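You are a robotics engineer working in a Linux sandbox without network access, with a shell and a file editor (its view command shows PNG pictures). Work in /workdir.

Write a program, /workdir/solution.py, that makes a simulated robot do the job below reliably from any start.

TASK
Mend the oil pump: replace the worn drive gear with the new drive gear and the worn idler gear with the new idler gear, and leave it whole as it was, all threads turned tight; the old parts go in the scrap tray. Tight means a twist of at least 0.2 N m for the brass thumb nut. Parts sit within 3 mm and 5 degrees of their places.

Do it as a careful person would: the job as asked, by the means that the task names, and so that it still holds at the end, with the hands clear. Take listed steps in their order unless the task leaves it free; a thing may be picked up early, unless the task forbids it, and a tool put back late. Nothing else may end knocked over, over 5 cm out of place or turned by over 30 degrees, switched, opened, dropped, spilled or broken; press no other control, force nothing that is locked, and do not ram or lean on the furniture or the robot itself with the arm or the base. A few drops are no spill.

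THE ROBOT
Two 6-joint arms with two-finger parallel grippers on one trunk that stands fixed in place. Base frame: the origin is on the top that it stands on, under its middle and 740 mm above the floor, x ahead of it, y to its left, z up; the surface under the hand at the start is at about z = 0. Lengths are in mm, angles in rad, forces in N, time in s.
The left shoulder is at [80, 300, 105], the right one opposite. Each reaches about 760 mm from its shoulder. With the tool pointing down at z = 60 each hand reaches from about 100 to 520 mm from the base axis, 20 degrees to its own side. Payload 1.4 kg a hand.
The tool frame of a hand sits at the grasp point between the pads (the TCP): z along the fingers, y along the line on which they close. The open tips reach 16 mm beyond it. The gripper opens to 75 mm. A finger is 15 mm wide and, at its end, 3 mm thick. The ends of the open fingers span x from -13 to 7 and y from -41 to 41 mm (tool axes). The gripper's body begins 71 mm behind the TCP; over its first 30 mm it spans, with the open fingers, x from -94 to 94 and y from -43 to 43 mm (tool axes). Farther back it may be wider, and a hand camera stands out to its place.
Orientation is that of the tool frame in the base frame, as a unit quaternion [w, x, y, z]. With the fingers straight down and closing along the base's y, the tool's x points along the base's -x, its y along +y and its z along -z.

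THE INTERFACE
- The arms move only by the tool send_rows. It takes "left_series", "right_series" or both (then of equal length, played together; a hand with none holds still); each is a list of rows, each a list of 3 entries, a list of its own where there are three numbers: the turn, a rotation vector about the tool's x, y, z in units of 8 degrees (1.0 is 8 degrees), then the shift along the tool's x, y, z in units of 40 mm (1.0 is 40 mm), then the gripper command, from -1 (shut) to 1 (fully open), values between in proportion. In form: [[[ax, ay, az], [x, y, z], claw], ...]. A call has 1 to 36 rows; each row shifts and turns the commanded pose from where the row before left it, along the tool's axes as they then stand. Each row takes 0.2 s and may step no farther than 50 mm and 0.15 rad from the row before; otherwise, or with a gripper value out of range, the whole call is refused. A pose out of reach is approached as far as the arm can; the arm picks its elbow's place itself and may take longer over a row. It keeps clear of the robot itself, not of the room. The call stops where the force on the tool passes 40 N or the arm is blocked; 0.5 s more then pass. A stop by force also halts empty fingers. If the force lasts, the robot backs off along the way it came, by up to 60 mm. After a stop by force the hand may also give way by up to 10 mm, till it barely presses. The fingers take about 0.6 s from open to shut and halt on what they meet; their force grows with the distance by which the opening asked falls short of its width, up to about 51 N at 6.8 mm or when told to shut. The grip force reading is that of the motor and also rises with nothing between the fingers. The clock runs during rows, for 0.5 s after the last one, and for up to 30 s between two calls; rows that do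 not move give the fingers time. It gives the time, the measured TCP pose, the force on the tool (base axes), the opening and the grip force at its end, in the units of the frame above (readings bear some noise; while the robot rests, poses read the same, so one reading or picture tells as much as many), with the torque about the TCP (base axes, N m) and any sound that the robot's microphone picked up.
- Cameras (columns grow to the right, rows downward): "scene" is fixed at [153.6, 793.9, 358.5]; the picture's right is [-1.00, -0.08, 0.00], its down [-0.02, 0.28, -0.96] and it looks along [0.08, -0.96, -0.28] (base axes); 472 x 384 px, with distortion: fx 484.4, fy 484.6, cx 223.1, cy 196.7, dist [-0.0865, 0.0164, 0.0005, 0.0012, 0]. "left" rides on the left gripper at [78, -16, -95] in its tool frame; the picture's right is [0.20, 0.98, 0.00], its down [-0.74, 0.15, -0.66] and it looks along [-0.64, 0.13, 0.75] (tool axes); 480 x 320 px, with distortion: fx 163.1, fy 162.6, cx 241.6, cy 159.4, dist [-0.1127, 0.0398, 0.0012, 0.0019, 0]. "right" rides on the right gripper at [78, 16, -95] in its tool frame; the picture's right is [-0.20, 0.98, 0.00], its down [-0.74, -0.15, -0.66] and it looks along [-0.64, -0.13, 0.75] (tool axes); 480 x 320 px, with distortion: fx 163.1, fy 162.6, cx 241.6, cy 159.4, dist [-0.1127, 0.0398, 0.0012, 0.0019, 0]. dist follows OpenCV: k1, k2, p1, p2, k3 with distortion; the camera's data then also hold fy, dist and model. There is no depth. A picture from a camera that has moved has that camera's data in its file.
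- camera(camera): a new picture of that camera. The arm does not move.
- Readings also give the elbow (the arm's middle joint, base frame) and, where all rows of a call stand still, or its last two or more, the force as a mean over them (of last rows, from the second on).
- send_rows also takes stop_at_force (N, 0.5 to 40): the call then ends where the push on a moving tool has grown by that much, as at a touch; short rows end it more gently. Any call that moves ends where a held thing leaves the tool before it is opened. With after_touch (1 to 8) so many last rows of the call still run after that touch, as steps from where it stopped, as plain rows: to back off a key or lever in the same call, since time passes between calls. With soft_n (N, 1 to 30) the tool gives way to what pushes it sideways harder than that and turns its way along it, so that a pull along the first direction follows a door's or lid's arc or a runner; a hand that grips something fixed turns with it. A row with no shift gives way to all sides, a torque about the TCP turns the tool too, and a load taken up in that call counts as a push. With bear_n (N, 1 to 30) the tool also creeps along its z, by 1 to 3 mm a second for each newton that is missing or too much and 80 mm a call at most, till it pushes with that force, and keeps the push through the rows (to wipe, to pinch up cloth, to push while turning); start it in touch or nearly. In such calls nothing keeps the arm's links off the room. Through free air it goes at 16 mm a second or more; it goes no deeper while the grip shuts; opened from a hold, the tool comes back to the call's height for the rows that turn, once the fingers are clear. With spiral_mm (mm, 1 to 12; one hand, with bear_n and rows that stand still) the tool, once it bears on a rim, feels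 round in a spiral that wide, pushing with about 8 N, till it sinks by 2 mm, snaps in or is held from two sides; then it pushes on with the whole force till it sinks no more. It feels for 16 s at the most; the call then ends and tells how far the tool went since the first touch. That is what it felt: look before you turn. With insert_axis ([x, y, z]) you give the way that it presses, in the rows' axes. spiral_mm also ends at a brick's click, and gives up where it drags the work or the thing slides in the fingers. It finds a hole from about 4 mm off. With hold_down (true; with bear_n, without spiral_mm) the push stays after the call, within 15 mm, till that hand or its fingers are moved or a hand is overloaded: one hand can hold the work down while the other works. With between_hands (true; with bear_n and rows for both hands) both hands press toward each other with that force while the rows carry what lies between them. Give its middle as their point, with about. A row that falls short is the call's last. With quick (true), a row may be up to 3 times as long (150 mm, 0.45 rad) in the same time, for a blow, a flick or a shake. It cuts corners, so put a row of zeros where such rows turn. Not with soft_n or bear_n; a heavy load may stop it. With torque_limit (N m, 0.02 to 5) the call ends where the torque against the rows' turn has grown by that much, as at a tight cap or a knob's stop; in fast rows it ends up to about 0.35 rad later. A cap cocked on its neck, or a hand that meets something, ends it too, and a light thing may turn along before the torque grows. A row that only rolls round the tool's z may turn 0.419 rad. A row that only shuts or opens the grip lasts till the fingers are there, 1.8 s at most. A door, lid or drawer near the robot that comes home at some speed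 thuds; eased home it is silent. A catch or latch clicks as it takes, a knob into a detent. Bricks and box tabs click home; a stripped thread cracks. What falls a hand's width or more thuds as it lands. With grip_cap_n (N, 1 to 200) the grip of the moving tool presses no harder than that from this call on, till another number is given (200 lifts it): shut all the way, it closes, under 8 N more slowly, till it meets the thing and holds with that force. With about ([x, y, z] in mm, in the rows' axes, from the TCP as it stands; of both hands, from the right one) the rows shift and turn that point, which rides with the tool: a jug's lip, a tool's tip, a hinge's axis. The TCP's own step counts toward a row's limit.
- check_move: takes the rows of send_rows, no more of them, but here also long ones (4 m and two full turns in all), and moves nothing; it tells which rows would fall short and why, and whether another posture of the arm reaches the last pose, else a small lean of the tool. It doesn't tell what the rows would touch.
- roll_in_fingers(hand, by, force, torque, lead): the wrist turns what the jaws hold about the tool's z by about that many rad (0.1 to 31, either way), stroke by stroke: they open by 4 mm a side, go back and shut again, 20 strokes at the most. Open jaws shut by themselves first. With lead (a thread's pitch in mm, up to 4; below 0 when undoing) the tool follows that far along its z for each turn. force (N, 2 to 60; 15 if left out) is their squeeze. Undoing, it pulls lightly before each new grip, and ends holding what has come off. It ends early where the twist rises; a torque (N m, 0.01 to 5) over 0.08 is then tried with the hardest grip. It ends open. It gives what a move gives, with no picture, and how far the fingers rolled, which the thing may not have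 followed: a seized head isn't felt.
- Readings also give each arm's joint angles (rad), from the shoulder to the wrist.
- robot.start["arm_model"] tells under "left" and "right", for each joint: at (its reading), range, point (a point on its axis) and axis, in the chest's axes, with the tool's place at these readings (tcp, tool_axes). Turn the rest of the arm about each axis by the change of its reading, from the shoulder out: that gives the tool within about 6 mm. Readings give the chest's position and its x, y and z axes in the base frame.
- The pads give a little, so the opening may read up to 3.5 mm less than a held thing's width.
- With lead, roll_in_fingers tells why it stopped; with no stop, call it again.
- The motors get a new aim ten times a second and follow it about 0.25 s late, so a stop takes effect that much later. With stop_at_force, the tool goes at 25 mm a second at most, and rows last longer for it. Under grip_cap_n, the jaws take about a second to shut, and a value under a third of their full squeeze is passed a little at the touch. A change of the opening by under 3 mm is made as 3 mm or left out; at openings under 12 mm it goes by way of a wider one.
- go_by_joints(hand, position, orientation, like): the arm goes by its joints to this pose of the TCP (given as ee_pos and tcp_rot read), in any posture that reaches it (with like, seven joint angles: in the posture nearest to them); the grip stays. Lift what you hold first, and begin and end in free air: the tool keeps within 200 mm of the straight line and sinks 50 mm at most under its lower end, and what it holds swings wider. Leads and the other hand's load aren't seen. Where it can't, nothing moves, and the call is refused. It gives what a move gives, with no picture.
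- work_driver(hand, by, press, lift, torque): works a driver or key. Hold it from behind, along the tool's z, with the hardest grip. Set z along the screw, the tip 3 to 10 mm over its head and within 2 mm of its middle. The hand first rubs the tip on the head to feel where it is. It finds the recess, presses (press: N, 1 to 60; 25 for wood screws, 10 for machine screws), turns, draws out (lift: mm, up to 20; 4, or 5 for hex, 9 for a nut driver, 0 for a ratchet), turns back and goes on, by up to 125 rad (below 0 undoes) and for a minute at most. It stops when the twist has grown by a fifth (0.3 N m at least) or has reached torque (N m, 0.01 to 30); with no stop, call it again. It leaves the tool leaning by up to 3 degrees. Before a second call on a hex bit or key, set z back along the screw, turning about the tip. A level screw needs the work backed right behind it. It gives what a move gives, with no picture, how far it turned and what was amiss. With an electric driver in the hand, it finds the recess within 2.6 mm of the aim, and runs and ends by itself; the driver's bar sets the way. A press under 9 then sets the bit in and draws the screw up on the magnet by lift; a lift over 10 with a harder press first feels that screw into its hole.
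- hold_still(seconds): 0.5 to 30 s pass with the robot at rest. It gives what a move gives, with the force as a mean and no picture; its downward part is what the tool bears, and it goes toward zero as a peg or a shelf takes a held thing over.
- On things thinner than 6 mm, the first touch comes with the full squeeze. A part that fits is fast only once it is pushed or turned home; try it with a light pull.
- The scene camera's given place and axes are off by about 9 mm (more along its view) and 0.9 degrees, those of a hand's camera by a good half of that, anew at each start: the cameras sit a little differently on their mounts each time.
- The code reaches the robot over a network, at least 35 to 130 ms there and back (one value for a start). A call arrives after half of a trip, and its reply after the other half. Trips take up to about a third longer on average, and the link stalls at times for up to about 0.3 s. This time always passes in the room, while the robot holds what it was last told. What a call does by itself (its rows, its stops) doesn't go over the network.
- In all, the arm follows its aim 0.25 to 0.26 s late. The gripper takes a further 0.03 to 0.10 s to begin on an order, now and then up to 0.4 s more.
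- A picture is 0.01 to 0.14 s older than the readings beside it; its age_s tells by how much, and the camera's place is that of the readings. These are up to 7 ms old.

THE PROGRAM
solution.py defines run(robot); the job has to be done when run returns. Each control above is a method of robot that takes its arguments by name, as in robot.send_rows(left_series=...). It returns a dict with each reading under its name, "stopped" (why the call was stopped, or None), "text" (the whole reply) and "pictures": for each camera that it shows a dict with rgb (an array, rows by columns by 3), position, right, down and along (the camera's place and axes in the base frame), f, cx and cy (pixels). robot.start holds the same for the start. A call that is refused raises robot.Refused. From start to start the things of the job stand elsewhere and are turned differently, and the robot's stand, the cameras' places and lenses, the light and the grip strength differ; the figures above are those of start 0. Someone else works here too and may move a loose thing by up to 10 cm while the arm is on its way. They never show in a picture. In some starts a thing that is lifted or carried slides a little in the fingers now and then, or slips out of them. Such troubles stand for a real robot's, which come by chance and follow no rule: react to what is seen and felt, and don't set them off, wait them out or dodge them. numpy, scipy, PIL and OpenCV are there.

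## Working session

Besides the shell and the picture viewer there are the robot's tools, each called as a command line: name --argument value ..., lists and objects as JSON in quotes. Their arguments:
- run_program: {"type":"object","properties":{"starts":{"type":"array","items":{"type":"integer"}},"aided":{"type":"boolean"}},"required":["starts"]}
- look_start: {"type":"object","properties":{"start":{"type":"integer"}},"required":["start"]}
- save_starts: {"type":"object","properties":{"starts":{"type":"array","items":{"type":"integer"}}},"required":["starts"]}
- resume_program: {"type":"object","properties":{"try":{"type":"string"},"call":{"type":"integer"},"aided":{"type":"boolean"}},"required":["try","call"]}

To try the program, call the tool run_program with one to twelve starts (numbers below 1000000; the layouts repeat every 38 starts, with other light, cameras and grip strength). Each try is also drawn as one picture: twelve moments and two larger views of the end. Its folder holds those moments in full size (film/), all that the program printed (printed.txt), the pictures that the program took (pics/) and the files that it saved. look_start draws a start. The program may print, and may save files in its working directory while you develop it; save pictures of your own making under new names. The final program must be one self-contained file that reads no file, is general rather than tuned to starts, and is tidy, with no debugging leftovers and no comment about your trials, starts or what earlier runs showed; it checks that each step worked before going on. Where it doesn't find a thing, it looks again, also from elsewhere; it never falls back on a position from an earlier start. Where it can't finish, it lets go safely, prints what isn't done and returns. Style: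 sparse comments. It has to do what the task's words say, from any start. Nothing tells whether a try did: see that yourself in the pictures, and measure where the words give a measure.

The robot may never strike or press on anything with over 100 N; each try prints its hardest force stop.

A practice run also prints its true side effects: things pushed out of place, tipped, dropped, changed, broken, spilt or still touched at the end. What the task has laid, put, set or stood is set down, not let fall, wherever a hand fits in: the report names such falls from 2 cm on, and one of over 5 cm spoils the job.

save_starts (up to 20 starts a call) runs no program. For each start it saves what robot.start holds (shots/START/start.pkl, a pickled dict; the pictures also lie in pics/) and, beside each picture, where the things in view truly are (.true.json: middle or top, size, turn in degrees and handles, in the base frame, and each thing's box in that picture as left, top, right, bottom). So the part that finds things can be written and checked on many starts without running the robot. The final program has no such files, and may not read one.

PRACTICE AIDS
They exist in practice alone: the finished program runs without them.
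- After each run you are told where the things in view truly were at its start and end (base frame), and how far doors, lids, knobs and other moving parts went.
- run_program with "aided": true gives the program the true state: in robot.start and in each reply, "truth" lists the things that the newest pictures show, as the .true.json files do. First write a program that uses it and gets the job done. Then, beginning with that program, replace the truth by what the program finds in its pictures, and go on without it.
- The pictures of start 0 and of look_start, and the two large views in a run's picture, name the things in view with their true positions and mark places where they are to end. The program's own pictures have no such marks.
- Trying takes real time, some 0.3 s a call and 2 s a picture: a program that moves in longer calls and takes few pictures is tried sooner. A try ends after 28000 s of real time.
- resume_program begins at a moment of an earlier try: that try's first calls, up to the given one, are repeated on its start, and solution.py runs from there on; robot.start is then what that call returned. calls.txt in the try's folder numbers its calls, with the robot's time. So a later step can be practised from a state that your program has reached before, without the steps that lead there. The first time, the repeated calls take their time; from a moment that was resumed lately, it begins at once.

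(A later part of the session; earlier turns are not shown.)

```bash
cd /workdir && cat src/g_shop.py src/h_finding.py
```

```text
# ---------------------------------------------------------------- the workplace, and moving about in it

VANTAGES = [(215, 305, -60), (230, 300, 0), (230, 245, 55), (230, 170, 100), (190, 110, 150), (260, 90, 25)]
# ways across: the reach that the hand is drawn in to (None: by way of home), and whether it is set straight
WAYS = [(np.inf, False), (320, False), (240, False), (None, False), (400, True), (320, True), (240, True)]


class Workplace:
    """Knows where things are, and takes the hands from place to place without touching them."""

    def __init__(self, robot):
        self.robot = robot
        self.arms = [Arm(robot, side) for side in SIDES]
        self.survey, self.fixtures = None, list(POLE)
        self.plain = self.busy = None
        self.tray = Thing("scrap tray", "tray", red)
        self.things, self.active = [self.tray], None
        self.leeway = 0.0  # grows where a thing is hard to get at: narrows the fingers' play and the robot's margin

    def held_by(self, arm):
        return next((thing for thing in self.things if thing.anchor is arm), None)

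    def shapes(self, *but):
        """Everything that is known, as (shape, pose)."""
        loose = [shape for thing in self.things if thing not in but and not thing.lost for shape in thing.shapes]
        return self.fixtures + loose + (placed(PUMP, self.survey.pose) if self.survey and "pump" not in but else [])

    def other(self, arm):
        return self.arms[1 - self.arms.index(arm)]

    def own_room(self, arm, q, balls):
        """About how far balls that ride on the tool are from where the robot keeps clear of itself."""
        read, other = carried(arm.chain.pose(q), balls), self.other(arm)
        pairs = ((arm.links(q - arm.errors, 3) + [0, 0, 0, 14], read[balls[:, 3] < 40]),
                 (np.vstack([other.links(self.home(other)) + [0, 0, 0, 25], STAND]), read[balls[:, 3] > 4]))
        return min((cdist(near[:, :3], body[:, :3]) - near[:, 3:] - body[:, 3]).min() for body, near in pairs)

    def cramped(self, arm, q):
        """Whether the hand is close by the robot itself."""
        return self.own_room(arm, q, hand_balls(OPEN)) < 40

    def way_up(self, arm):
        """The step for each mm of rise: straight up, but close by the robot back the way that a leaning hand comes."""
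        way = UP - self.cramped(arm, arm.q) * arm.pose[:3, 2]
        return way / way[2]

    def room(self, arm, q, balls, shapes):
        """The least distance from balls that ride on the tool to shapes, the bench and the robot itself."""
        true = carried(arm.pose_at(q), balls)
        return min((true[:, 2] - true[:, 3]).min(), clearance(true, shapes), self.own_room(arm, q, balls) + self.leeway)

    def cost(self, arm, poses, opening, shapes):
        """How awkward tool poses are for an arm; endless where it can't take them or would touch something."""
        costs, q = [], None
        for pose in poses:
            q = arm.solve(pose, q)
            miss = gap(arm.pose_at(q), pose)
            if norm(miss[:3]) > 1.5 or norm(miss[3:]) > 0.015 or q[2] < 0.5:
                return np.inf
            room = self.room(arm, q, hand_balls(opening), shapes)
            if room < 1:
                return np.inf
            spare, reach = np.abs(q - arm.chain.limits).min(), arm.reach(pose[:3, 3]) / 400
            costs.append(12 / (room + 3) + 0.04 / spare + 0.1 * q[5] ** 2 + max(reach ** 2, reach ** 5))
        return np.mean(costs)

    @lru_cache
    def home(self, arm):
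        outward = np.sign(arm.chain.foot[1]) * rad(45)
        return arm.solve(pointing(arm.chain.foot + spin(outward) @ [180, 0, 170], outward))

    def use(self, arm):
        """Sends the other arm out of this one's way."""
        if self.active is not None and self.active is not arm:
            self.cross(self.active, self.home(self.active))
        self.active = arm

    def travel(self, arm, goal):
        end = arm.solve(goal)
        if norm(gap(arm.pose_at(end), goal) / np.repeat([25, 0.6], 3)) > 1:
            raise Trouble(f"out of the {arm.side} arm's reach")
        if not self.held_by(arm) and self.route(arm, end, self.home(arm), hand_balls(OPEN), self.shapes())[0] < 2:
            raise Trouble(f"the {arm.side} hand would have no way back")
        self.use(arm)
        self.cross(arm, end)

    def route(self, arm, start, end, balls, shapes):
        """The room to spare on, and the corners of, a way across that clears things that may have been moved."""
        def shunted(q, floor, reach=np.inf, straight=False):
            if reach is None:
                return np.r_[self.home(arm)[:5], q[5]]
            pose = arm.pose_at(q)
            if straight:
                pose, q = pointing(pose[:3, 3], arm.bearing(pose[:3, 3])), None
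            out = (pose[:3, 3] - arm.chain.foot) * [1, 1, 0]
            by = UP * max(floor - carried(pose, balls)[:, 2].min(), 0) - unit(out) * max(norm(out) - reach, 0)
            return arm.solve(shifted(pose, by), q)

        step = gap(arm.pose_at(start), arm.pose_at(end))
        floors = ([0] if norm(step[:2]) < 30 and norm(step[3:]) < 0.3 else []) + [85, 105, 125, 145]
        best = -np.inf, None
        for way, floor in itertools.product(WAYS, floors):
            corners = [shunted(start, floor), *(shunted(q, floor, *way) for q in (start, end)), shunted(end, floor)]
            path = [q for a, b in zip(corners, corners[1:]) for q in arm.sweep(a, b, 15)]
            best = max(best, (min(self.room(arm, q, balls, shapes) for q in path), corners), key=by_score)
            if best[0] > 15 + self.leeway:
                break
        return best[0] - np.clip(self.room(arm, start, balls, shapes) - 2, -12, 0), best[1]

    def cross(self, arm, end):
        """Goes up, across and down to joint readings."""
        held = self.held_by(arm)
        balls, shapes = hand_balls(round(arm.width)), self.shapes(held)
        if held:
            balls = np.vstack([balls, carried(held.local, held.dots)])
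        spare, corners = self.route(arm, arm.q, end, balls, shapes)
        if spare < 0:
            raise Trouble(f"no free way for the {arm.side} hand")
        legs = [arm.sweep(a, b, 40) for a, b in zip(corners, corners[1:]) if np.abs(a - b).max() > 0.002]
        path = sum(legs, corners[:1])
        if held:
            path = self.lowered(arm, path, end, balls, shapes)
        path = arm.line(arm.q, path[0], 25) + path + path[-1:] + arm.line(path[-1], end, 25)
        self.must(arm, arm.follow(path, learn=True))

    def lowered(self, arm, path, end, balls, shapes):
        """The same way across, as low as there is room for, so that what slips out doesn't fall far."""
        loose = [thing for thing in self.things if thing.anchor not in (arm, self.survey)]
        poses, drops, order = [arm.pose_at(q) for q in path], np.zeros(len(path)), np.arange(len(path))
        for i, pose in enumerate(poses):
            tops = [thing.top for thing in loose if norm((thing.place - pose[:3, 3])[:2]) < 140]
            for drop in np.arange(10, carried(pose, balls)[:, 2].min() - max([28, *tops]) - 14, 10):
                if self.room(arm, arm.solve(shifted(pose, -drop * UP), path[i]), balls, shapes) < 22:
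                    break
                drops[i] = drop
        for i, q in ((0, arm.q), (-1, end)):
            drops[i] = min(drops[i], poses[i][2, 3] - arm.pose_at(q)[2, 3])
        drops = (drops + 24 * np.abs(order - order[:, None])).min(1)
        return [arm.solve(shifted(pose, -drop * UP), q) for pose, drop, q in zip(poses, drops, path)]

    def must(self, arm, done):
        """Goes on only if a move was done and what the hand held is still in it."""
        thing, why = self.held_by(arm), arm.reply["stopped"]
        if thing and why:
            arm.grip(0.0)
        if thing and arm.width < thing.hold.width - 6:
            thing.lose()
            arm.load = 0.0
            raise Trouble(f"the {thing.name} slipped out")
        if not done:
            raise Trouble(f"the {arm.side} arm was stopped: {why or 'out of reach'}")

    def shoot(self, arm):
        """A shot that also knows where the robot hides the bench."""
        shot = arm.look()
        balls = [carried(each.pose, hand_balls(round(each.width))) for each in self.arms]
        shot.free = shot.uncovered(np.vstack(balls + [each.links(each.q) for each in self.arms]))
        return shot

    def look_round(self, aside=0.0):
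        """Shots of the whole bench by both hands."""
        shots = []
        for arm in self.arms:
            self.use(arm)
            side = np.sign(arm.chain.foot[1])
            arm.grip(OPEN)
            for x, y, heading in VANTAGES:
                with suppress(Trouble):
                    self.travel(arm, pointing([x, side * y, 160], -side * (rad(heading) - aside), -0.1))
                    shots.append(self.shoot(arm))
        return shots

    def screened(self, points, camera):
        """The share of the points that the pump hides from a camera."""
        return hidden(points, camera[:3, 3], HOUSING, self.survey.pose).mean()

    def look_at(self, point, count, height=110, aside=0.0):
        """Shots from several sides of what rests at a point."""
        options, shapes, height = [], self.shapes(), max(height, point[2] + 80)
        stands = [(-70, 0, -0.1), (-30, 0, 0), (10, 0, 0), (30, 25, 0), (50, 0, 0.25), (110, 15, 0.2), (170, 25, 0.2)]
        for arm, (back, z, lean), turn in itertools.product(self.arms, stands, np.arange(-1.6, 1.7, 0.4)):
            heading = arm.bearing(point) + turn + aside / 2
            pose = pointing(point * [1, 1, 0] + spin(heading) @ [-back, 0, height + z], heading, lean)
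            cost = self.cost(arm, [pose, shifted(pose, -12 * UP)], OPEN, shapes)
            if cost < np.inf:
                camera, round_it = pose @ arm.mount, point + np.c_[disc(16)[::6], np.full(8, 22)]
                sight = camera[:3, 3] - point
                cost += norm(sight) / 60 + 4 * self.screened(round_it, camera) + 6 * max(unit(sight)[2] - 0.8, 0)
                options.append([cost + 0.3 * (arm is not self.active), arm, unit(sight), pose])
        shots = []
        while options and len(shots) < count:
            _, arm, sight, pose = options.pop(np.argmin([option[0] for option in options]))
            with suppress(Trouble):
                self.travel(arm, pose)
                arm.grip(OPEN)
                shots.append(self.shoot(arm))
            for option in options:
                option[0] += 3 * max(1 - norm(option[2] - sight) / 0.6, 0) + 2 * (option[1] is not arm)
        return shots

    def known(self, shapes):
        """The bench's cells under the robot and these shapes."""
        bases = (np.abs(BENCH[..., 0] - 60) < 42) & (np.abs(np.abs(BENCH[..., 1]) - 300) < 107)
        return bases | footprint(shapes, 5)

    def deck(self):
        """The bench's cells under the pump's housing."""
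        return footprint(placed(COVER, self.survey.pose), 6)

    def levels(self):
        """The height of what a thing would rest on at each cell."""
        tray = footprint([] if self.tray.lost else self.tray.shapes)
        covered = any(thing.kind == "cover" and thing.anchor is self.survey for thing in self.things)
        plate = footprint(placed(PUMP[:1], self.survey.pose))
        return np.select([self.deck(), plate, tray], [DECK + 14 * covered, 8, 4])

    def on_pump(self, thing):
        """Whether a thing is on the pump's housing or hard by it."""
        return (footprint(thing.shapes, 8) & self.deck()).any()

    def spots(self, thing, arms):
        """Free places on the bench for a thing that suit these arms, best first."""
        space = room_round(~self.plain | self.known(self.shapes(thing)))
        radius = 50 if thing.kind == "cover" else 18
        reach = np.array([arm.reach(BENCH) for arm in arms])
        score = (space - radius).clip(None, 45) - 0.13 * apart(self.survey.pose[:3, 3])
        score -= 0.4 * (np.abs(reach - 275) - 40).clip(0).sum(0) + 0.6 * (130 - BENCH[..., 0]).clip(0)
        score -= 1000 * (space < min(radius + 12, 40))
        return [BENCH[cell] for cell in peaks(score, 8, 30) if score[cell] > -500], space


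# ---------------------------------------------------------------- keeping track of things

SURE = 0.08


class Finding(Workplace):
    """Corrects what is known by looking, and searches for what is lost."""

    def sight_pump(self, shot, *but):
        """Corrects an arm's readings by a shot of the pump."""
        fitted = [thing for thing in self.things if thing.anchor is self.survey and thing.kind not in GEARS
                  and thing not in but]
        parts = PUMP + [shape for thing in fitted for shape in placed(thing.parts, thing.local)]
        self.survey.sight(shot, parts, self.shapes("pump", *fitted))
        return shot

    def sight(self, arm, thing, doubt):
        """Corrects a thing's pose by a look at it."""
        shot = arm.look()
        if thing.anchor is self.survey or self.on_pump(thing):
            self.sight_pump(shot)
        if thing.anchor is self.survey:
            return
        view = view_of(shot, thing.parts, self.shapes(thing))
        if len(view[1](thing.pose)) < 40:
            return
        best = -np.inf, None
        for phase in thing.phases:
            if best[0] < thing.like + 0.15:
                pose = fit_resting(thing.pose @ phase, view, doubt).pose
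                best = max(best, (likeness(pose, view), pose), key=by_score)
        if best[0] < thing.like or self.mistaken(thing, best[1]):
            self.miss(thing, f"the {thing.name} is not where it was")
        thing.set(best[1], thing.anchor)
        self.check_way_up(thing, shot)

    def check_way_up(self, thing, shot):
        thing.signs += end_signs(thing, thing.pose, shot, self.shapes(thing))
        if speak_against(thing.signs, 0.25):
            thing.set(thing.overturned(thing.pose), thing.anchor)
            thing.signs = thing.signs[:, ::-1]
            raise Trouble(f"the {thing.name} is the other way round")

    def sight_held(self, shot):
        """Corrects a held thing's pose in the fingers."""
        thing = self.held_by(shot.arm)
        self.must(shot.arm, True)
        view, axes = view_of(shot, thing.parts, self.shapes(thing)), np.kron(np.eye(2), shot.tool[:3, :3])
        spread = axes @ spread_of([1.2, 0.5, 0.8], [0.5, 1.2, 1.5]) @ axes.T
        pose = fit_edges(thing.pose, [view], spread, (3, 2, 1.5, 1.5)).pose
        best = likeness(pose, view), pose
        if best[0] < thing.like + 0.3:
            for tip, phase in itertools.product((0, -0.15, 0.15), thing.phases):
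                guess = slide(nudged(thing.pose @ phase, axes @ [0, 0, 0, 0, tip, 0]), view, 8)
                pose = fit_edges(guess, [view], axes @ spread_of([2, 0.7, 3], [1, 5, 3]) @ axes.T).pose
                best = max(best, (likeness(pose, view) - 0.08, pose), key=by_score)
        if best[0] > thing.like:
            thing.set(best[1], shot.arm)
        if thing.kind == "nut":
            self.check_way_up(thing, shot)

    def miss(self, thing, why):
        thing.lose()
        raise Trouble(why)

    def find(self, *wanted):
        """Looks for lost things: round where the first was last seen, if anywhere, then all over the bench."""
        last, finds = wanted[0].place * [1, 1, 0] if wanted[0].pose[:3, 3].any() else None, []
        for aside, least in ((0.0, 0.0), (0.4, -0.025), (-0.4, -0.05), (0.2, -0.07)):
            if last is not None and self.was_over_pump(wanted[0]):
                self.search_pump(wanted[0], last)
            if last is not None and wanted[0].lost:
                finds += self.search(wanted, self.look_at(last, 4, 150, aside), last)
            if any(thing.lost for thing in wanted):
                finds += self.search(wanted, self.look_round(aside), last)
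            self.accept(finds, least)
            if not any(thing.lost for thing in wanted):
                return
        raise Missing("cannot find the " + " or the ".join(thing.name for thing in wanted if thing.lost))

    def was_over_pump(self, thing):
        return norm((thing.place - self.survey.pose[:3, 3])[:2]) < 130 and thing.place[2] > 45

    def alike(self, thing):
        """The other things, not lost, that look much the same."""
        return [other for other in self.things if other.hue is thing.hue and other is not thing and not other.lost
                and (other.kind in GEARS) == (thing.kind in GEARS)]

    def taken(self, thing):
        """The bench's cells at which there is no need to look for a thing."""
        taken = self.known([shape for shape in self.shapes(self.tray) if shape[0] is not PLATE])
        return taken & ~(self.deck() & self.was_over_pump(thing)) | footprint(
            [shape for other in self.alike(thing) for shape in other.shapes if other.anchor is not self.survey])

    def promise(self, thing, shots):
        """A map of the bench that is high where the shots show something like a thing."""
        radius, weight = {"nut": (12, 1), "cover": (40, 2)}.get(thing.kind, (14, 1))
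        z, housing = self.levels() + thing.middle[2], placed(PUMP[1:], self.survey.pose)
        hue = 1 - in_all(shots, z, colour, housing) if thing.hue is grey else in_all(shots, z, thing.hue, housing)
        share = in_all(shots, z, texture, housing) * hue * ~self.taken(thing)
        return weight * (blobs(share, radius) - 0.7 * blobs(share, 2.8 * radius))

    def search(self, wanted, shots, last=None):
        """Takes a close look at each place where the shots show something like a wanted thing. Returns the finds."""
        sought = next(thing for thing in wanted if thing.lost)
        if sought is self.tray:
            self.search_tray(shots)
        if sought is self.tray or len(shots) < 2:
            return []
        score = self.promise(sought, shots)
        score *= (np.min([arm.reach(BENCH) for arm in self.arms], 0) < 540) & (BENCH[..., 0] > -45)
        rank, finds = score * (1 - 0.5 * footprint(self.fixtures, 28)), []
        if last is not None:
            rank *= (1 - 0.6 * self.busy * ~self.deck()) / (1 + (apart(last) / 150) ** 2)
        for place in sought.misses:
            rank *= np.where(apart(place) < 20, 0.4, 1)
        for cell in peaks(rank, 7, 40):
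            missing = [thing for thing in wanted if thing.lost]
            if missing and score[cell] > 0.1 and not self.taken(missing[0])[cell]:
                sought.misses.append(BENCH[cell])
                finds += self.identify(missing, BENCH[cell] + self.levels()[cell] * UP)
                self.accept(finds, SURE)
        self.accept(finds, 0.0)
        return finds

    def identify(self, wanted, place):
        """What a close look at a place may show: (likeness to spare, thing, pose, end signs)."""
        thing, shots, others, finds = wanted[0], self.look_at(place, 3), self.shapes(), []
        if len(shots) < 2:
            return finds
        for shot in shots if norm((place - self.survey.pose[:3, 3])[:2]) < 110 else ():
            self.sight_pump(shot)
        score = self.promise(thing, shots) * (apart(place) < 35)
        cell, = peaks(score, 1, 0)
        rivals = [other.place for other in self.alike(thing) if other.anchor is not self.survey]
        for tilts in thing.tilts if score[cell] > 0.05 else ():
            poses = recognise(thing, BENCH[cell] + self.levels()[cell] * UP, shots, others, tilts, rivals)
            finds += [judge(each, poses, shots, others) for each in wanted]
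            if max(row[0] for row in finds) > thing.like / 2:
                break
        return finds

    def accept(self, finds, least):
        for spare, thing, pose, signs in sorted(finds, key=lambda row: -row[0]):
            in_metal = clearance(carried(pose, thing.dots), placed(PUMP[1:], self.survey.pose)) < -7
            if spare > least and thing.lost and not self.mistaken(thing, pose) and not in_metal:
                inside = not self.tray.lost and (
                    np.abs(apply(inv(self.tray.pose) @ pose, thing.middle) - 15 * UP) < (62, 52, 25)).all()
                thing.set(pose, self.tray if inside else None)
                thing.signs, thing.misses = signs, thing.misses[:-1]

    def search_tray(self, shots):
        for pose in slabs(shots, 15, red, 150, 130)[:1] if shots else ():
            self.tray.set(pose)
            for shot in self.look_at(pose[:3, 3], 1, 135):
                view = view_of(shot, TRAY, self.shapes(self.tray))
                fits = [fit_resting(pose @ upright([0, 0, 0], turn), view, 10) for turn in (0, np.pi / 2)]
                self.tray.set(max(fits, key=lambda fit: fit.support).pose)

    def search_pump(self, thing, near):
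        """Looks whether a thing has come to rest in a pocket or on a stud."""
        middle = (near + self.survey.pose[:3, 3]) / 2 + DECK * UP
        views = [view_of(self.sight_pump(shot), thing.parts, self.shapes()) for shot in self.look_at(middle, 2, 150)]
        best = thing.like + 0.1, None
        for (y, z), phase in itertools.product(thing.perches, thing.phases):
            guess = self.survey.pose @ frame([0, y, z]) @ phase
            pose = fit_edges(guess, views, spread_of([0.7, 0.7, 4], [2, 2, 6])).pose
            if views and not self.mistaken(thing, pose):
                best = max(best, (np.mean([likeness(pose, view) for view in views]), pose), key=by_score)
        if best[1] is not None:
            thing.set(best[1], self.survey)

    def mistaken(self, thing, pose):
        """Whether a known thing that looks much the same is at that pose."""
        place = apply(pose, thing.middle)
        return any(norm((other.place - place) * [1, 1, 0.8]) < thing.spacing for other in self.alike(thing))
```

```bash
cd /workdir && ls runs/064_start1072 runs/064_start1072/film; ls runs/064_start1072/pics | wc -l; cat /tmp/r4.py; cat tools/near.py; sed -n 1,200p src/e_parts.py
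```

```text
runs/064_start1072:
calls.txt
film
film.png
pics
printed.txt
solution.py

runs/064_start1072/film:
00_0s.png
01_34s.png
02_92s.png
03_140s.png
04_228s.png
05_314s.png
06_490s.png
07_681s.png
08_923s.png
09_1115s.png
10_1384s.png
11_1625s.png
370
import sys;sys.path.insert(0,'/workdir/tools')
from replay import *
j=Job(Fake(sys.argv[1]));lo,hi=int(sys.argv[2]),int(sys.argv[3])
for i,(n,side,_,_) in enumerate(j.robot.pics):
    if lo<=n<=hi:
        a=j.arms[SIDES.index(side)];s=shot_of(a,i);t=a.chain.pose(a.q)
        print(n,side[0],t[:3,3].round(0),'z',t[:3,2].round(2),'y',t[:3,1].round(2),'q',a.q.round(2))
"""near.py RUN x y z first_call [count]: crops of the program's own pictures round a point."""
from dev import *
run=sys.argv[1];P=np.array(list(map(float,sys.argv[2:5])));first=int(sys.argv[5]);count=int(sys.argv[6]) if len(sys.argv)>6 else 8
last=int(sys.argv[7]) if len(sys.argv)>7 else 1e9
L=[]
for f in glob.glob(f'/workdir/runs/{run}/pics/*.json'):
    n=int(f.split('/')[-1].split('_')[0])
    if n<first or n>last or 'true' in f: continue
    j=json.load(open(f));j['rgb']=cv2.imread(f[:-5]+'.png')[...,::-1];p=Picture(j);p.rgb=j["rgb"];c=p.project(P)
    if p.shows(c,25): L.append((norm(p.eye-P),n,p,c))
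L.sort(key=lambda r:r[0]);ims=[];seen=[]
for d,n,p,c in L:
    if any(norm(p.eye-e)<25 for e in seen): continue
    seen.append(p.eye);r=50;c=np.clip(c,r,p.size-r).astype(int)
    im=cv2.resize(p.rgb[c[1]-r:c[1]+r,c[0]-r:c[0]+r],None,fx=3,fy=3,interpolation=cv2.INTER_CUBIC);cv2.putText(im,f'{n} d{d:.0f}',(3,14),0,.5,(255,0,0),1);ims.append(im)
    if len(ims)==count: break
while len(ims)%4: ims.append(0*ims[0])
cv2.imwrite('/workdir/view/a.png',np.vstack([np.hstack(ims[i:i+4]) for i in range(0,len(ims),4)])[...,::-1])


# ---------------------------------------------------------------- the pump's parts

STUDS = (62.0, -62.0)
BORES = {"drive": 16.0, "idler": -16.0}
LENGTHS = {"drive": 68.0, "idler": 49.0}
GEAR_SEAT, DECK, NUT_SEAT, STUD_TOP = 35.0, 69.0, 87.2, 97.0
STUB, GEAR_FACE, TOOTH, PITCH = 10.0, 33.7, np.pi / 5, 1.25
BODY = hull(*(disc(27, 0, y) for y in BORES.values()), *(disc(12, 0, y) for y in STUDS))
BOLTS = [(x, y) for x in (-38.55, 38.55) for y in (-83.35, 83.35)]


def pocket_rim(y):
    edges = rim(disc(19.15, 0, y), DECK, DARK_IN, 1.5)
    return edges[edges.points[:, 1] / y > 0.03]


def teeth():
    flank = np.array([[12.05, 2.5], [15.5, 2.0], [18.8, 0.75]])
    tooth = np.vstack([flank * [1, -1], flank[::-1]])
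    outline = np.vstack([tooth @ spin(k * TOOTH)[:2, :2].T for k in range(10)])
    return Shape([(outline, STUB, GEAR_FACE, ANY)], spacing=1.2)


def shaft(length):
    return Shape([(disc(5.5), 0, STUB, ANY), (disc(5.5), GEAR_FACE, length - 0.7, ANY)], spacing=1.2)


PLATE = Shape([(box(-49.5, 49.5, -94.05, 94.05), 1.3, 7.9, YELLOW_IN)]
              + [(disc(5.5, *at), 8, 13, None) for at in BOLTS],
              [rim(box(-47.6, -37.05, -35.3, 35.3), 8.1, YELLOW_OUT)]
              + [rim(disc(7.47, *at), 9.15, YELLOW_OUT, 1.5) for at in BOLTS], spacing=2.5)
HOUSING = Shape([(BODY, 8, DECK, None), (box(-50, 0, -10, 10), 20, 44, None), (box(0, 80, -6, 6), 15, 44, None),
                 (disc(24, 75), 10, 16, None)] + [(disc(4, 0, y), DECK, STUD_TOP, None) for y in STUDS],
                [rim(BODY, DECK)] + [pocket_rim(y) for y in BORES.values()],
                [(disc(19.2, 0, y), GEAR_SEAT + STUB) for y in BORES.values()])
PUMP = [(PLATE, np.eye(4)), (HOUSING, np.eye(4))]
COVER = [(Shape([(BODY, 0, 10.2, ANY)] + [(disc(12.4, 0, y), 10.2, 18.2, ANY) for y in BORES.values()]
                + [(disc(10.5, 0, y), 10.2, 18.2, ANY) for y in STUDS],
                [rim(disc(7.1, 0, BORES["idler"]), 18.5, YELLOW_IN, 1), rim(disc(6.1, 0, BORES["drive"]), 18.2, ANY, 1)]
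                + [rim(disc(4.45, 0, y), 18.2, ANY, 1) for y in STUDS], spacing=2.0), np.eye(4))]
PLUG = np.c_[disc(4, 0, BORES["idler"])[::6], np.full(8, 18.5)]
NUT = [(Shape([(disc(13.55), 6.45, 16, BRASS)], [rim(disc(4), z, DARK_IN, 1) for z in (-0.1, 16)], spacing=1.2),
        np.eye(4)), (Shape([(disc(8), 0, 6.45, ANY)], spacing=1.2), np.eye(4))]
GEARS = {kind: [(teeth(), np.eye(4)), (shaft(length), np.eye(4))] for kind, length in LENGTHS.items()}


def placed(parts, pose):
    return [(shape, pose @ inner) for shape, inner in parts]


CLOSED = PUMP + placed(COVER, frame([0, 0, DECK]))
CLOSED += [part for y in STUDS for part in placed(NUT, frame([0, y, NUT_SEAT]))]
TRAY = [(Shape([(box(-75, 75, -65, 65), 0, 30, RED_IN)], holes=[(box(-70, 70, -60, 60), 4)], spacing=3.0), np.eye(4))]
LEAFLET = [(Shape([(np.array([[22, 0], [205, 0], [150, 270], [137, 270], [22, 43.0]]), -220, 220, None)]),
            frame(axes=rot([np.pi / 2, 0, 0])))]
POLE = [(Shape([(disc(54, -2), 0, 45, None), (disc(42, -2), 45, 80, None), (disc(30, -15), 80, 130, None),
                (disc(25, -40), 130, 250, None)]), np.eye(4))]
STAND = np.vstack([beads([-20, 0, 100], [-150, 0, 520], 42, 42)]
                  + [beads([60, side * 210, 0], [60, side * 390, 0], 52, 52) for side in (1, -1)])
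PINCH = np.array([-1.0, 0.0, 7.0])

# height: over the foot, where the pads' point PINCH is put
Hold = namedtuple("Hold", "height width opening")
BY_RIM, BY_SIDES = Hold(12.5, 27.0, 43.0), Hold(11.5, 54.0, OPEN)
BY_SHAFT, BY_TEETH = Hold(45.7, 11.0, 27.0), Hold(22.0, 37.0, 53.0)

# rise: by so much the grip is shallower; roll, skew: about the axis of a thing that lies on its side, and across it
Grasp = namedtuple("Grasp", "arm turn lean hold rise roll skew", defaults=(0.0, 0.0, 0.0))

# like: the least likeness at which it counts as seen; tilts: those at which it is looked for, first and then;
# stages: tilts at which it is set down on its way to upright; perches: where it can stand in the pump (y, z)
Kind = namedtuple("Kind", "parts holds weight like tilts stages perches")
ANY_TILT = range(15, 166, 15)
GEAR_TILTS = (0,), (*ANY_TILT, 180)
IN_POCKETS = list(itertools.product(BORES.values(), (GEAR_SEAT, DECK - STUB)))
ON_STUD = list(itertools.product(STUDS, (NUT_SEAT, 92, STUD_TOP)))
ON_STUDS = [(0, z) for z in (DECK, 78, 88, STUD_TOP)]
KINDS = {"nut": Kind(NUT, [BY_RIM], 0.6, 0.48, ((0, 180), ANY_TILT), (0, 22, 95, 105, 180), ON_STUD),
         "cover": Kind(COVER, [BY_SIDES], 2.0, 0.3, ((0,), (20, 40, 180)), (0,), ON_STUDS),
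         "drive": Kind(GEARS["drive"], [BY_SHAFT, BY_TEETH], 1.7, 0.19, GEAR_TILTS, (0, 88, 120), IN_POCKETS),
         "idler": Kind(GEARS["idler"], [BY_SHAFT, BY_TEETH], 1.6, 0.19, GEAR_TILTS, (0, 88, 120), IN_POCKETS),
         "tray": Kind(TRAY, [], 0.0, 0.45, (), (), [])}


class Thing:
    """A loose thing. Its pose is that of its foot and rides on an anchor (pump, tray or arm), if it has one."""

    def __init__(self, name, kind, hue, seat=None):
        self.name, self.kind, self.hue, self.seat = name, kind, hue, seat
        vars(self).update(KINDS[kind]._asdict())
        self.cloud = np.vstack([shape.cloud for shape, _ in self.parts])
        self.dots = np.c_[self.cloud, np.zeros(len(self.cloud))]
        self.middle = np.array([0, 0, 22.0 if kind in GEARS else 10.0])
        self.phases = [upright([0, 0, 0], k * TOOTH / 3) for k in ((0, 1, -1) if kind in GEARS else [0])]
        self.anchor, self.local, self.lost = None, np.eye(4), True
        self.hold = None
        self.misses, self.failed, self.signs = [], [], np.zeros((2, 2))

    @property
    def pose(self):
        return self.local if self.anchor is None else self.anchor.pose @ self.local

    @property
    def place(self):
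        return apply(self.pose, self.middle)

    @property
    def top(self):
        return apply(self.pose, self.cloud)[:, 2].max()

    @property
    def shapes(self):
        return placed(self.parts, self.pose)

    @property
    def tilted(self):
        return self.pose[2, 2] < 0.95

    @property
    def spacing(self):
        """The middles of two such things can't be closer than this."""
        return 0.63 * self.holds[-1].width

    def set(self, pose, anchor=None):
        self.anchor, self.lost = anchor, False
        self.local = pose if anchor is None else inv(anchor.pose) @ pose

    def lose(self):
        self.set(self.pose)
        self.lost = True

    def overturned(self, pose):
        """The pose that looks much the same: the cover end for end, a gear or nut with its shaft the other way."""
        if self.kind == "cover":
            return pose @ upright([0, 0, 0], np.pi)
        body = self.parts[0][0]
        return pose @ frame((body.low[2] + body.high[2]) * UP, rot([np.pi, 0, 0]))

    def floor(self, pose):
        return apply(pose, self.cloud)[:, 2].min()

    def resting(self, place, axes):
        """The pose with these axes in which the middle is over a place and the lowest point level with it."""
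        return frame([*(place[:2] - axes[:2] @ self.middle), place[2] - self.floor(frame(axes=axes))], axes)

    def lies(self, pose):
        return abs(pose[2, 2]) < 0.95 and self.kind != "cover"

    def turns(self, pose):
        return (0.0, np.pi) if self.lies(pose) or self.kind == "cover" else np.arange(16) * np.pi / 8

    def manners(self, hold, leeway):
        """The holds, rises, rolls and skews with which it may be taken where it is."""
        body, slants = self.parts[0][0], [(0, 0)]
        if self.lies(self.pose):
            slants += [(roll, 0) for roll in (0.35, -0.35, 0.7, -0.7)]
            slants += [(0, skew) for skew in (0.4, -0.4, 0.8, -0.8) if leeway and hold is self.holds[-1]]
        play = (hold.opening - hold.width) * max(1 - leeway / 26, 0.45)
        for (roll, skew), rise in itertools.product(slants, (0, 4, 7) if self.tilted else [0]):
            width = hold.width * np.cos(skew) + (body.high - body.low)[2] * abs(np.sin(skew))
            yield Hold(hold.height, width, width + play), rise, roll, skew

    def tool(self, grasp, pose=None, back=0.0):
        """The tool's pose for a grasp, or drawn back from it. If the thing lies, turn and lean count to its foot."""
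        pose, (_, turn, lean, hold, rise, roll, skew) = self.pose if pose is None else pose, grasp
        if self.kind == "cover":
            tool = pose @ pointing(hold.height * UP, turn + np.pi / 2, lean)
        elif self.lies(pose):
            heading = turn + skew + np.arctan2(*-pose[1::-1, 2])
            tool = pointing(apply(pose, hold.height * UP), heading, lean * np.cos(turn))
        else:
            tool = pointing(apply(pose, hold.height * UP), turn, lean)
        tool = nudged(tool, np.r_[0, 0, 0, roll * pose[:3, 2]]) @ frame(-PINCH)
        rise += max(self.floor(pose) + 2.5 - apply(tool, Finger.TIP)[:, 2].min(), 0)
        up = unit(UP - tool[2, 1] * tool[:3, 1])
        return shifted(tool, rise * up + back * unit(up - tool[:3, 2]))

    def setback(self, grasp, pose):
        """The added cost of a grasp like one that has failed; endless once two have."""
        tool = self.tool(grasp, pose)
        count = sum(arm is grasp.arm and norm(gap(tool, failed) / np.repeat([80, 0.4], 3)) < 1
                    for arm, failed in self.failed)
        return 4 * count if count < 2 else np.inf
```

save_starts --starts '[1072,1071,1066,1062]'

```text
shots/1072: start.pkl, pics/000_scene.true.json, pics/000_right.true.json, pics/000_left.true.json
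shots/1071: start.pkl, pics/000_scene.true.json, pics/000_right.true.json, pics/000_left.true.json
shots/1066: start.pkl, pics/000_scene.true.json, pics/000_right.true.json, pics/000_left.true.json
shots/1062: start.pkl, pics/000_scene.true.json, pics/000_right.true.json, pics/000_left.true.json
```

```bash
cd /workdir/tools && python3 near.py 064_start1072 460 -101 19 250 8 && cp ../view/a.png ../view/c.png && python3 near.py 064_start1072 264 -215 19 0 8 && cp ../view/a.png ../view/d.png; cat replay.py | head -70; grep -n "def find_leaflet" -A32 ../src/f_search.py
```

```text
"""Offline replay of an unaided try: ideal moves, the recorded picture nearest to each look."""
from dev import *
import dev
Workplace.leeway=0.0
class Fake:
    Refused=RuntimeError
    def __init__(s,run):
        s.start=pickle.load(open(f"/workdir/shots/{run.split('start')[1]}/start.pkl",'rb'));s.pics=[];s.cursor=0;s.lo,s.hi=0,1e9
        for f in sorted(glob.glob(f'/workdir/runs/{run}/pics/*.json'),key=lambda f:int(f.split('/')[-1].split('_')[0])):
            n,side=f.split('/')[-1][:-5].split('_')[:2]
            if int(n) and side in SIDES:
                j=json.load(open(f));j['rgb']=cv2.imread(f[:-5]+'.png')[...,::-1]
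                u,_,v=np.linalg.svd(np.array([j['right'],j['down'],j['along']]).T);s.pics.append((int(n),side,j,frame(j['position'],u@v)))
def send(a,steps,spare=2,**k):
    for x in steps:
        if np.isscalar(x): a.opening=a.width=x
        else: a.q=a.goal
    a.reply=dict(a.reply,stopped=None);return True
def shot_of(a,i):
    n,side,j,pose=a.robot.pics[i];shot=Shot(j);shot.rgb=j['rgb'];shot.n=n
    want=shot.pose@inv(a.given_mount);a.q=a.chain.solve(want,a.q if norm(gap(a.chain.pose(a.q),want)[3:])<.6 else None,-0.1);return shot.taken(a)
def look(a):
    r=a.robot;want=a.chain.pose(a.q)@a.given_mount
    d=[norm(gap(want,p)*[1,1,1,150,150,150])+(abs(i-r.cursor)>0)*6+min(abs(i-r.cursor),20)*.2+1e6*(side!=a.side or not r.lo<=n<=r.hi) for i,(n,side,j,p) in enumerate(r.pics)]
    i=int(np.argmin(d));r.cursor=i+1;shot=shot_of(a,i);shot.off=d[i];return shot
Arm.send,Arm.look,Arm.relax=send,look,lambda a:None
def crop_of(p,P,r=45,k=3,edges=None):
    c=np.clip(p.project(P),r,p.size-r).astype(int);box=(c[0]-r,c[1]-r,c[0]+r,c[1]+r);pts=[]
    if edges is not None and len(edges):
        px,n=edges.in_picture(p);a=agreement(p,px,n);pts=[(px[a>.3],(0,255,0)),(px[a<=.3],(255,0,0))]
    return zoom(dict(rgb=(255*(p.rgb/255.)**.7).astype(np.uint8)),box,k,pts)
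def save(rows,name='a'):
    w=max(len(r) for r in rows);cv2.imwrite(f'/workdir/view/{name}.png',np.vstack([np.hstack(r+[0*r[0]]*(w-len(r))) for r in rows])[...,::-1])
CASES=[]
o_judge,o_id=dev.judge,Finding.identify
def judge(thing,poses,shots,others):
    r=o_judge(thing,poses,shots,others);CASES.append((thing,poses,shots,others,r))
    print('   judge',thing.name,[s.n for s in shots],'off',[round(s.off) for s in shots],f'spare {r[0]:.2f}','like',np.round([likeness(p,view_of(s,thing.parts,others)) for p,s in zip(poses,shots)],2),
          apply(r[2],thing.middle).round(0),'tilt',round(np.degrees(tilt_of(r[2]))),r[3].ravel());return r
dev.judge=judge
def identify(j,wanted,place):
    print(' identify',place);return o_id(j,wanted,place)
Finding.identify=identify
122:def find_leaflet(shots):
123-    """The pose of the middle of the leaflet's front foot, x pointing behind it."""
124-
125-    def pattern(x, y):
126-        outside = np.maximum(-x, np.abs(y) - 212)
127-        return ((outside < 0) - 2.0 * (outside > 0) * (outside < 36)) * (x < 90)
128-
129-    share = np.nan_to_num(3 * in_all(shots, 0, texture)).clip(0, 1) * (BENCH[..., 0] > 130)
130-    return matches(share, pattern, rad(np.arange(-45, 46, 3)))[:1]
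131-
132-
133-def survey_pump(arms, shots):
134-    """Finds the pump in the shots and learns the arms' errors from it."""
135-
136-    def attempt(pose):
137-        survey = Survey(arms, pose)
138-        survey.publish()
139-        size = [len(view_of(shot.refresh(), CLOSED)[1](pose)) / norm(shot.eye - pose[:3, 3]) for shot in shots]
140-        return survey, sum(max(survey.sight(shots[i], CLOSED) - 0.45, 0) for i in np.argsort(size)[::-1])
141-
142-    for pose in slabs(shots, 8, yellow, 99, 188):
143-        tries = [attempt(pose @ upright([0, 0, 0], turn)) for turn in (0, np.pi)]
144-        survey, score = max(tries, key=lambda pair: pair[1])
145-        if score > 0.4:
146-            survey.publish()
147-            for shot in shots:
148-                shot.refresh()
149-            return survey
150-    return None
151-
152-
153-def fit_resting(pose, view, doubt):
154-    """Fits a thing that rests on something level, its place known to about doubt."""
```

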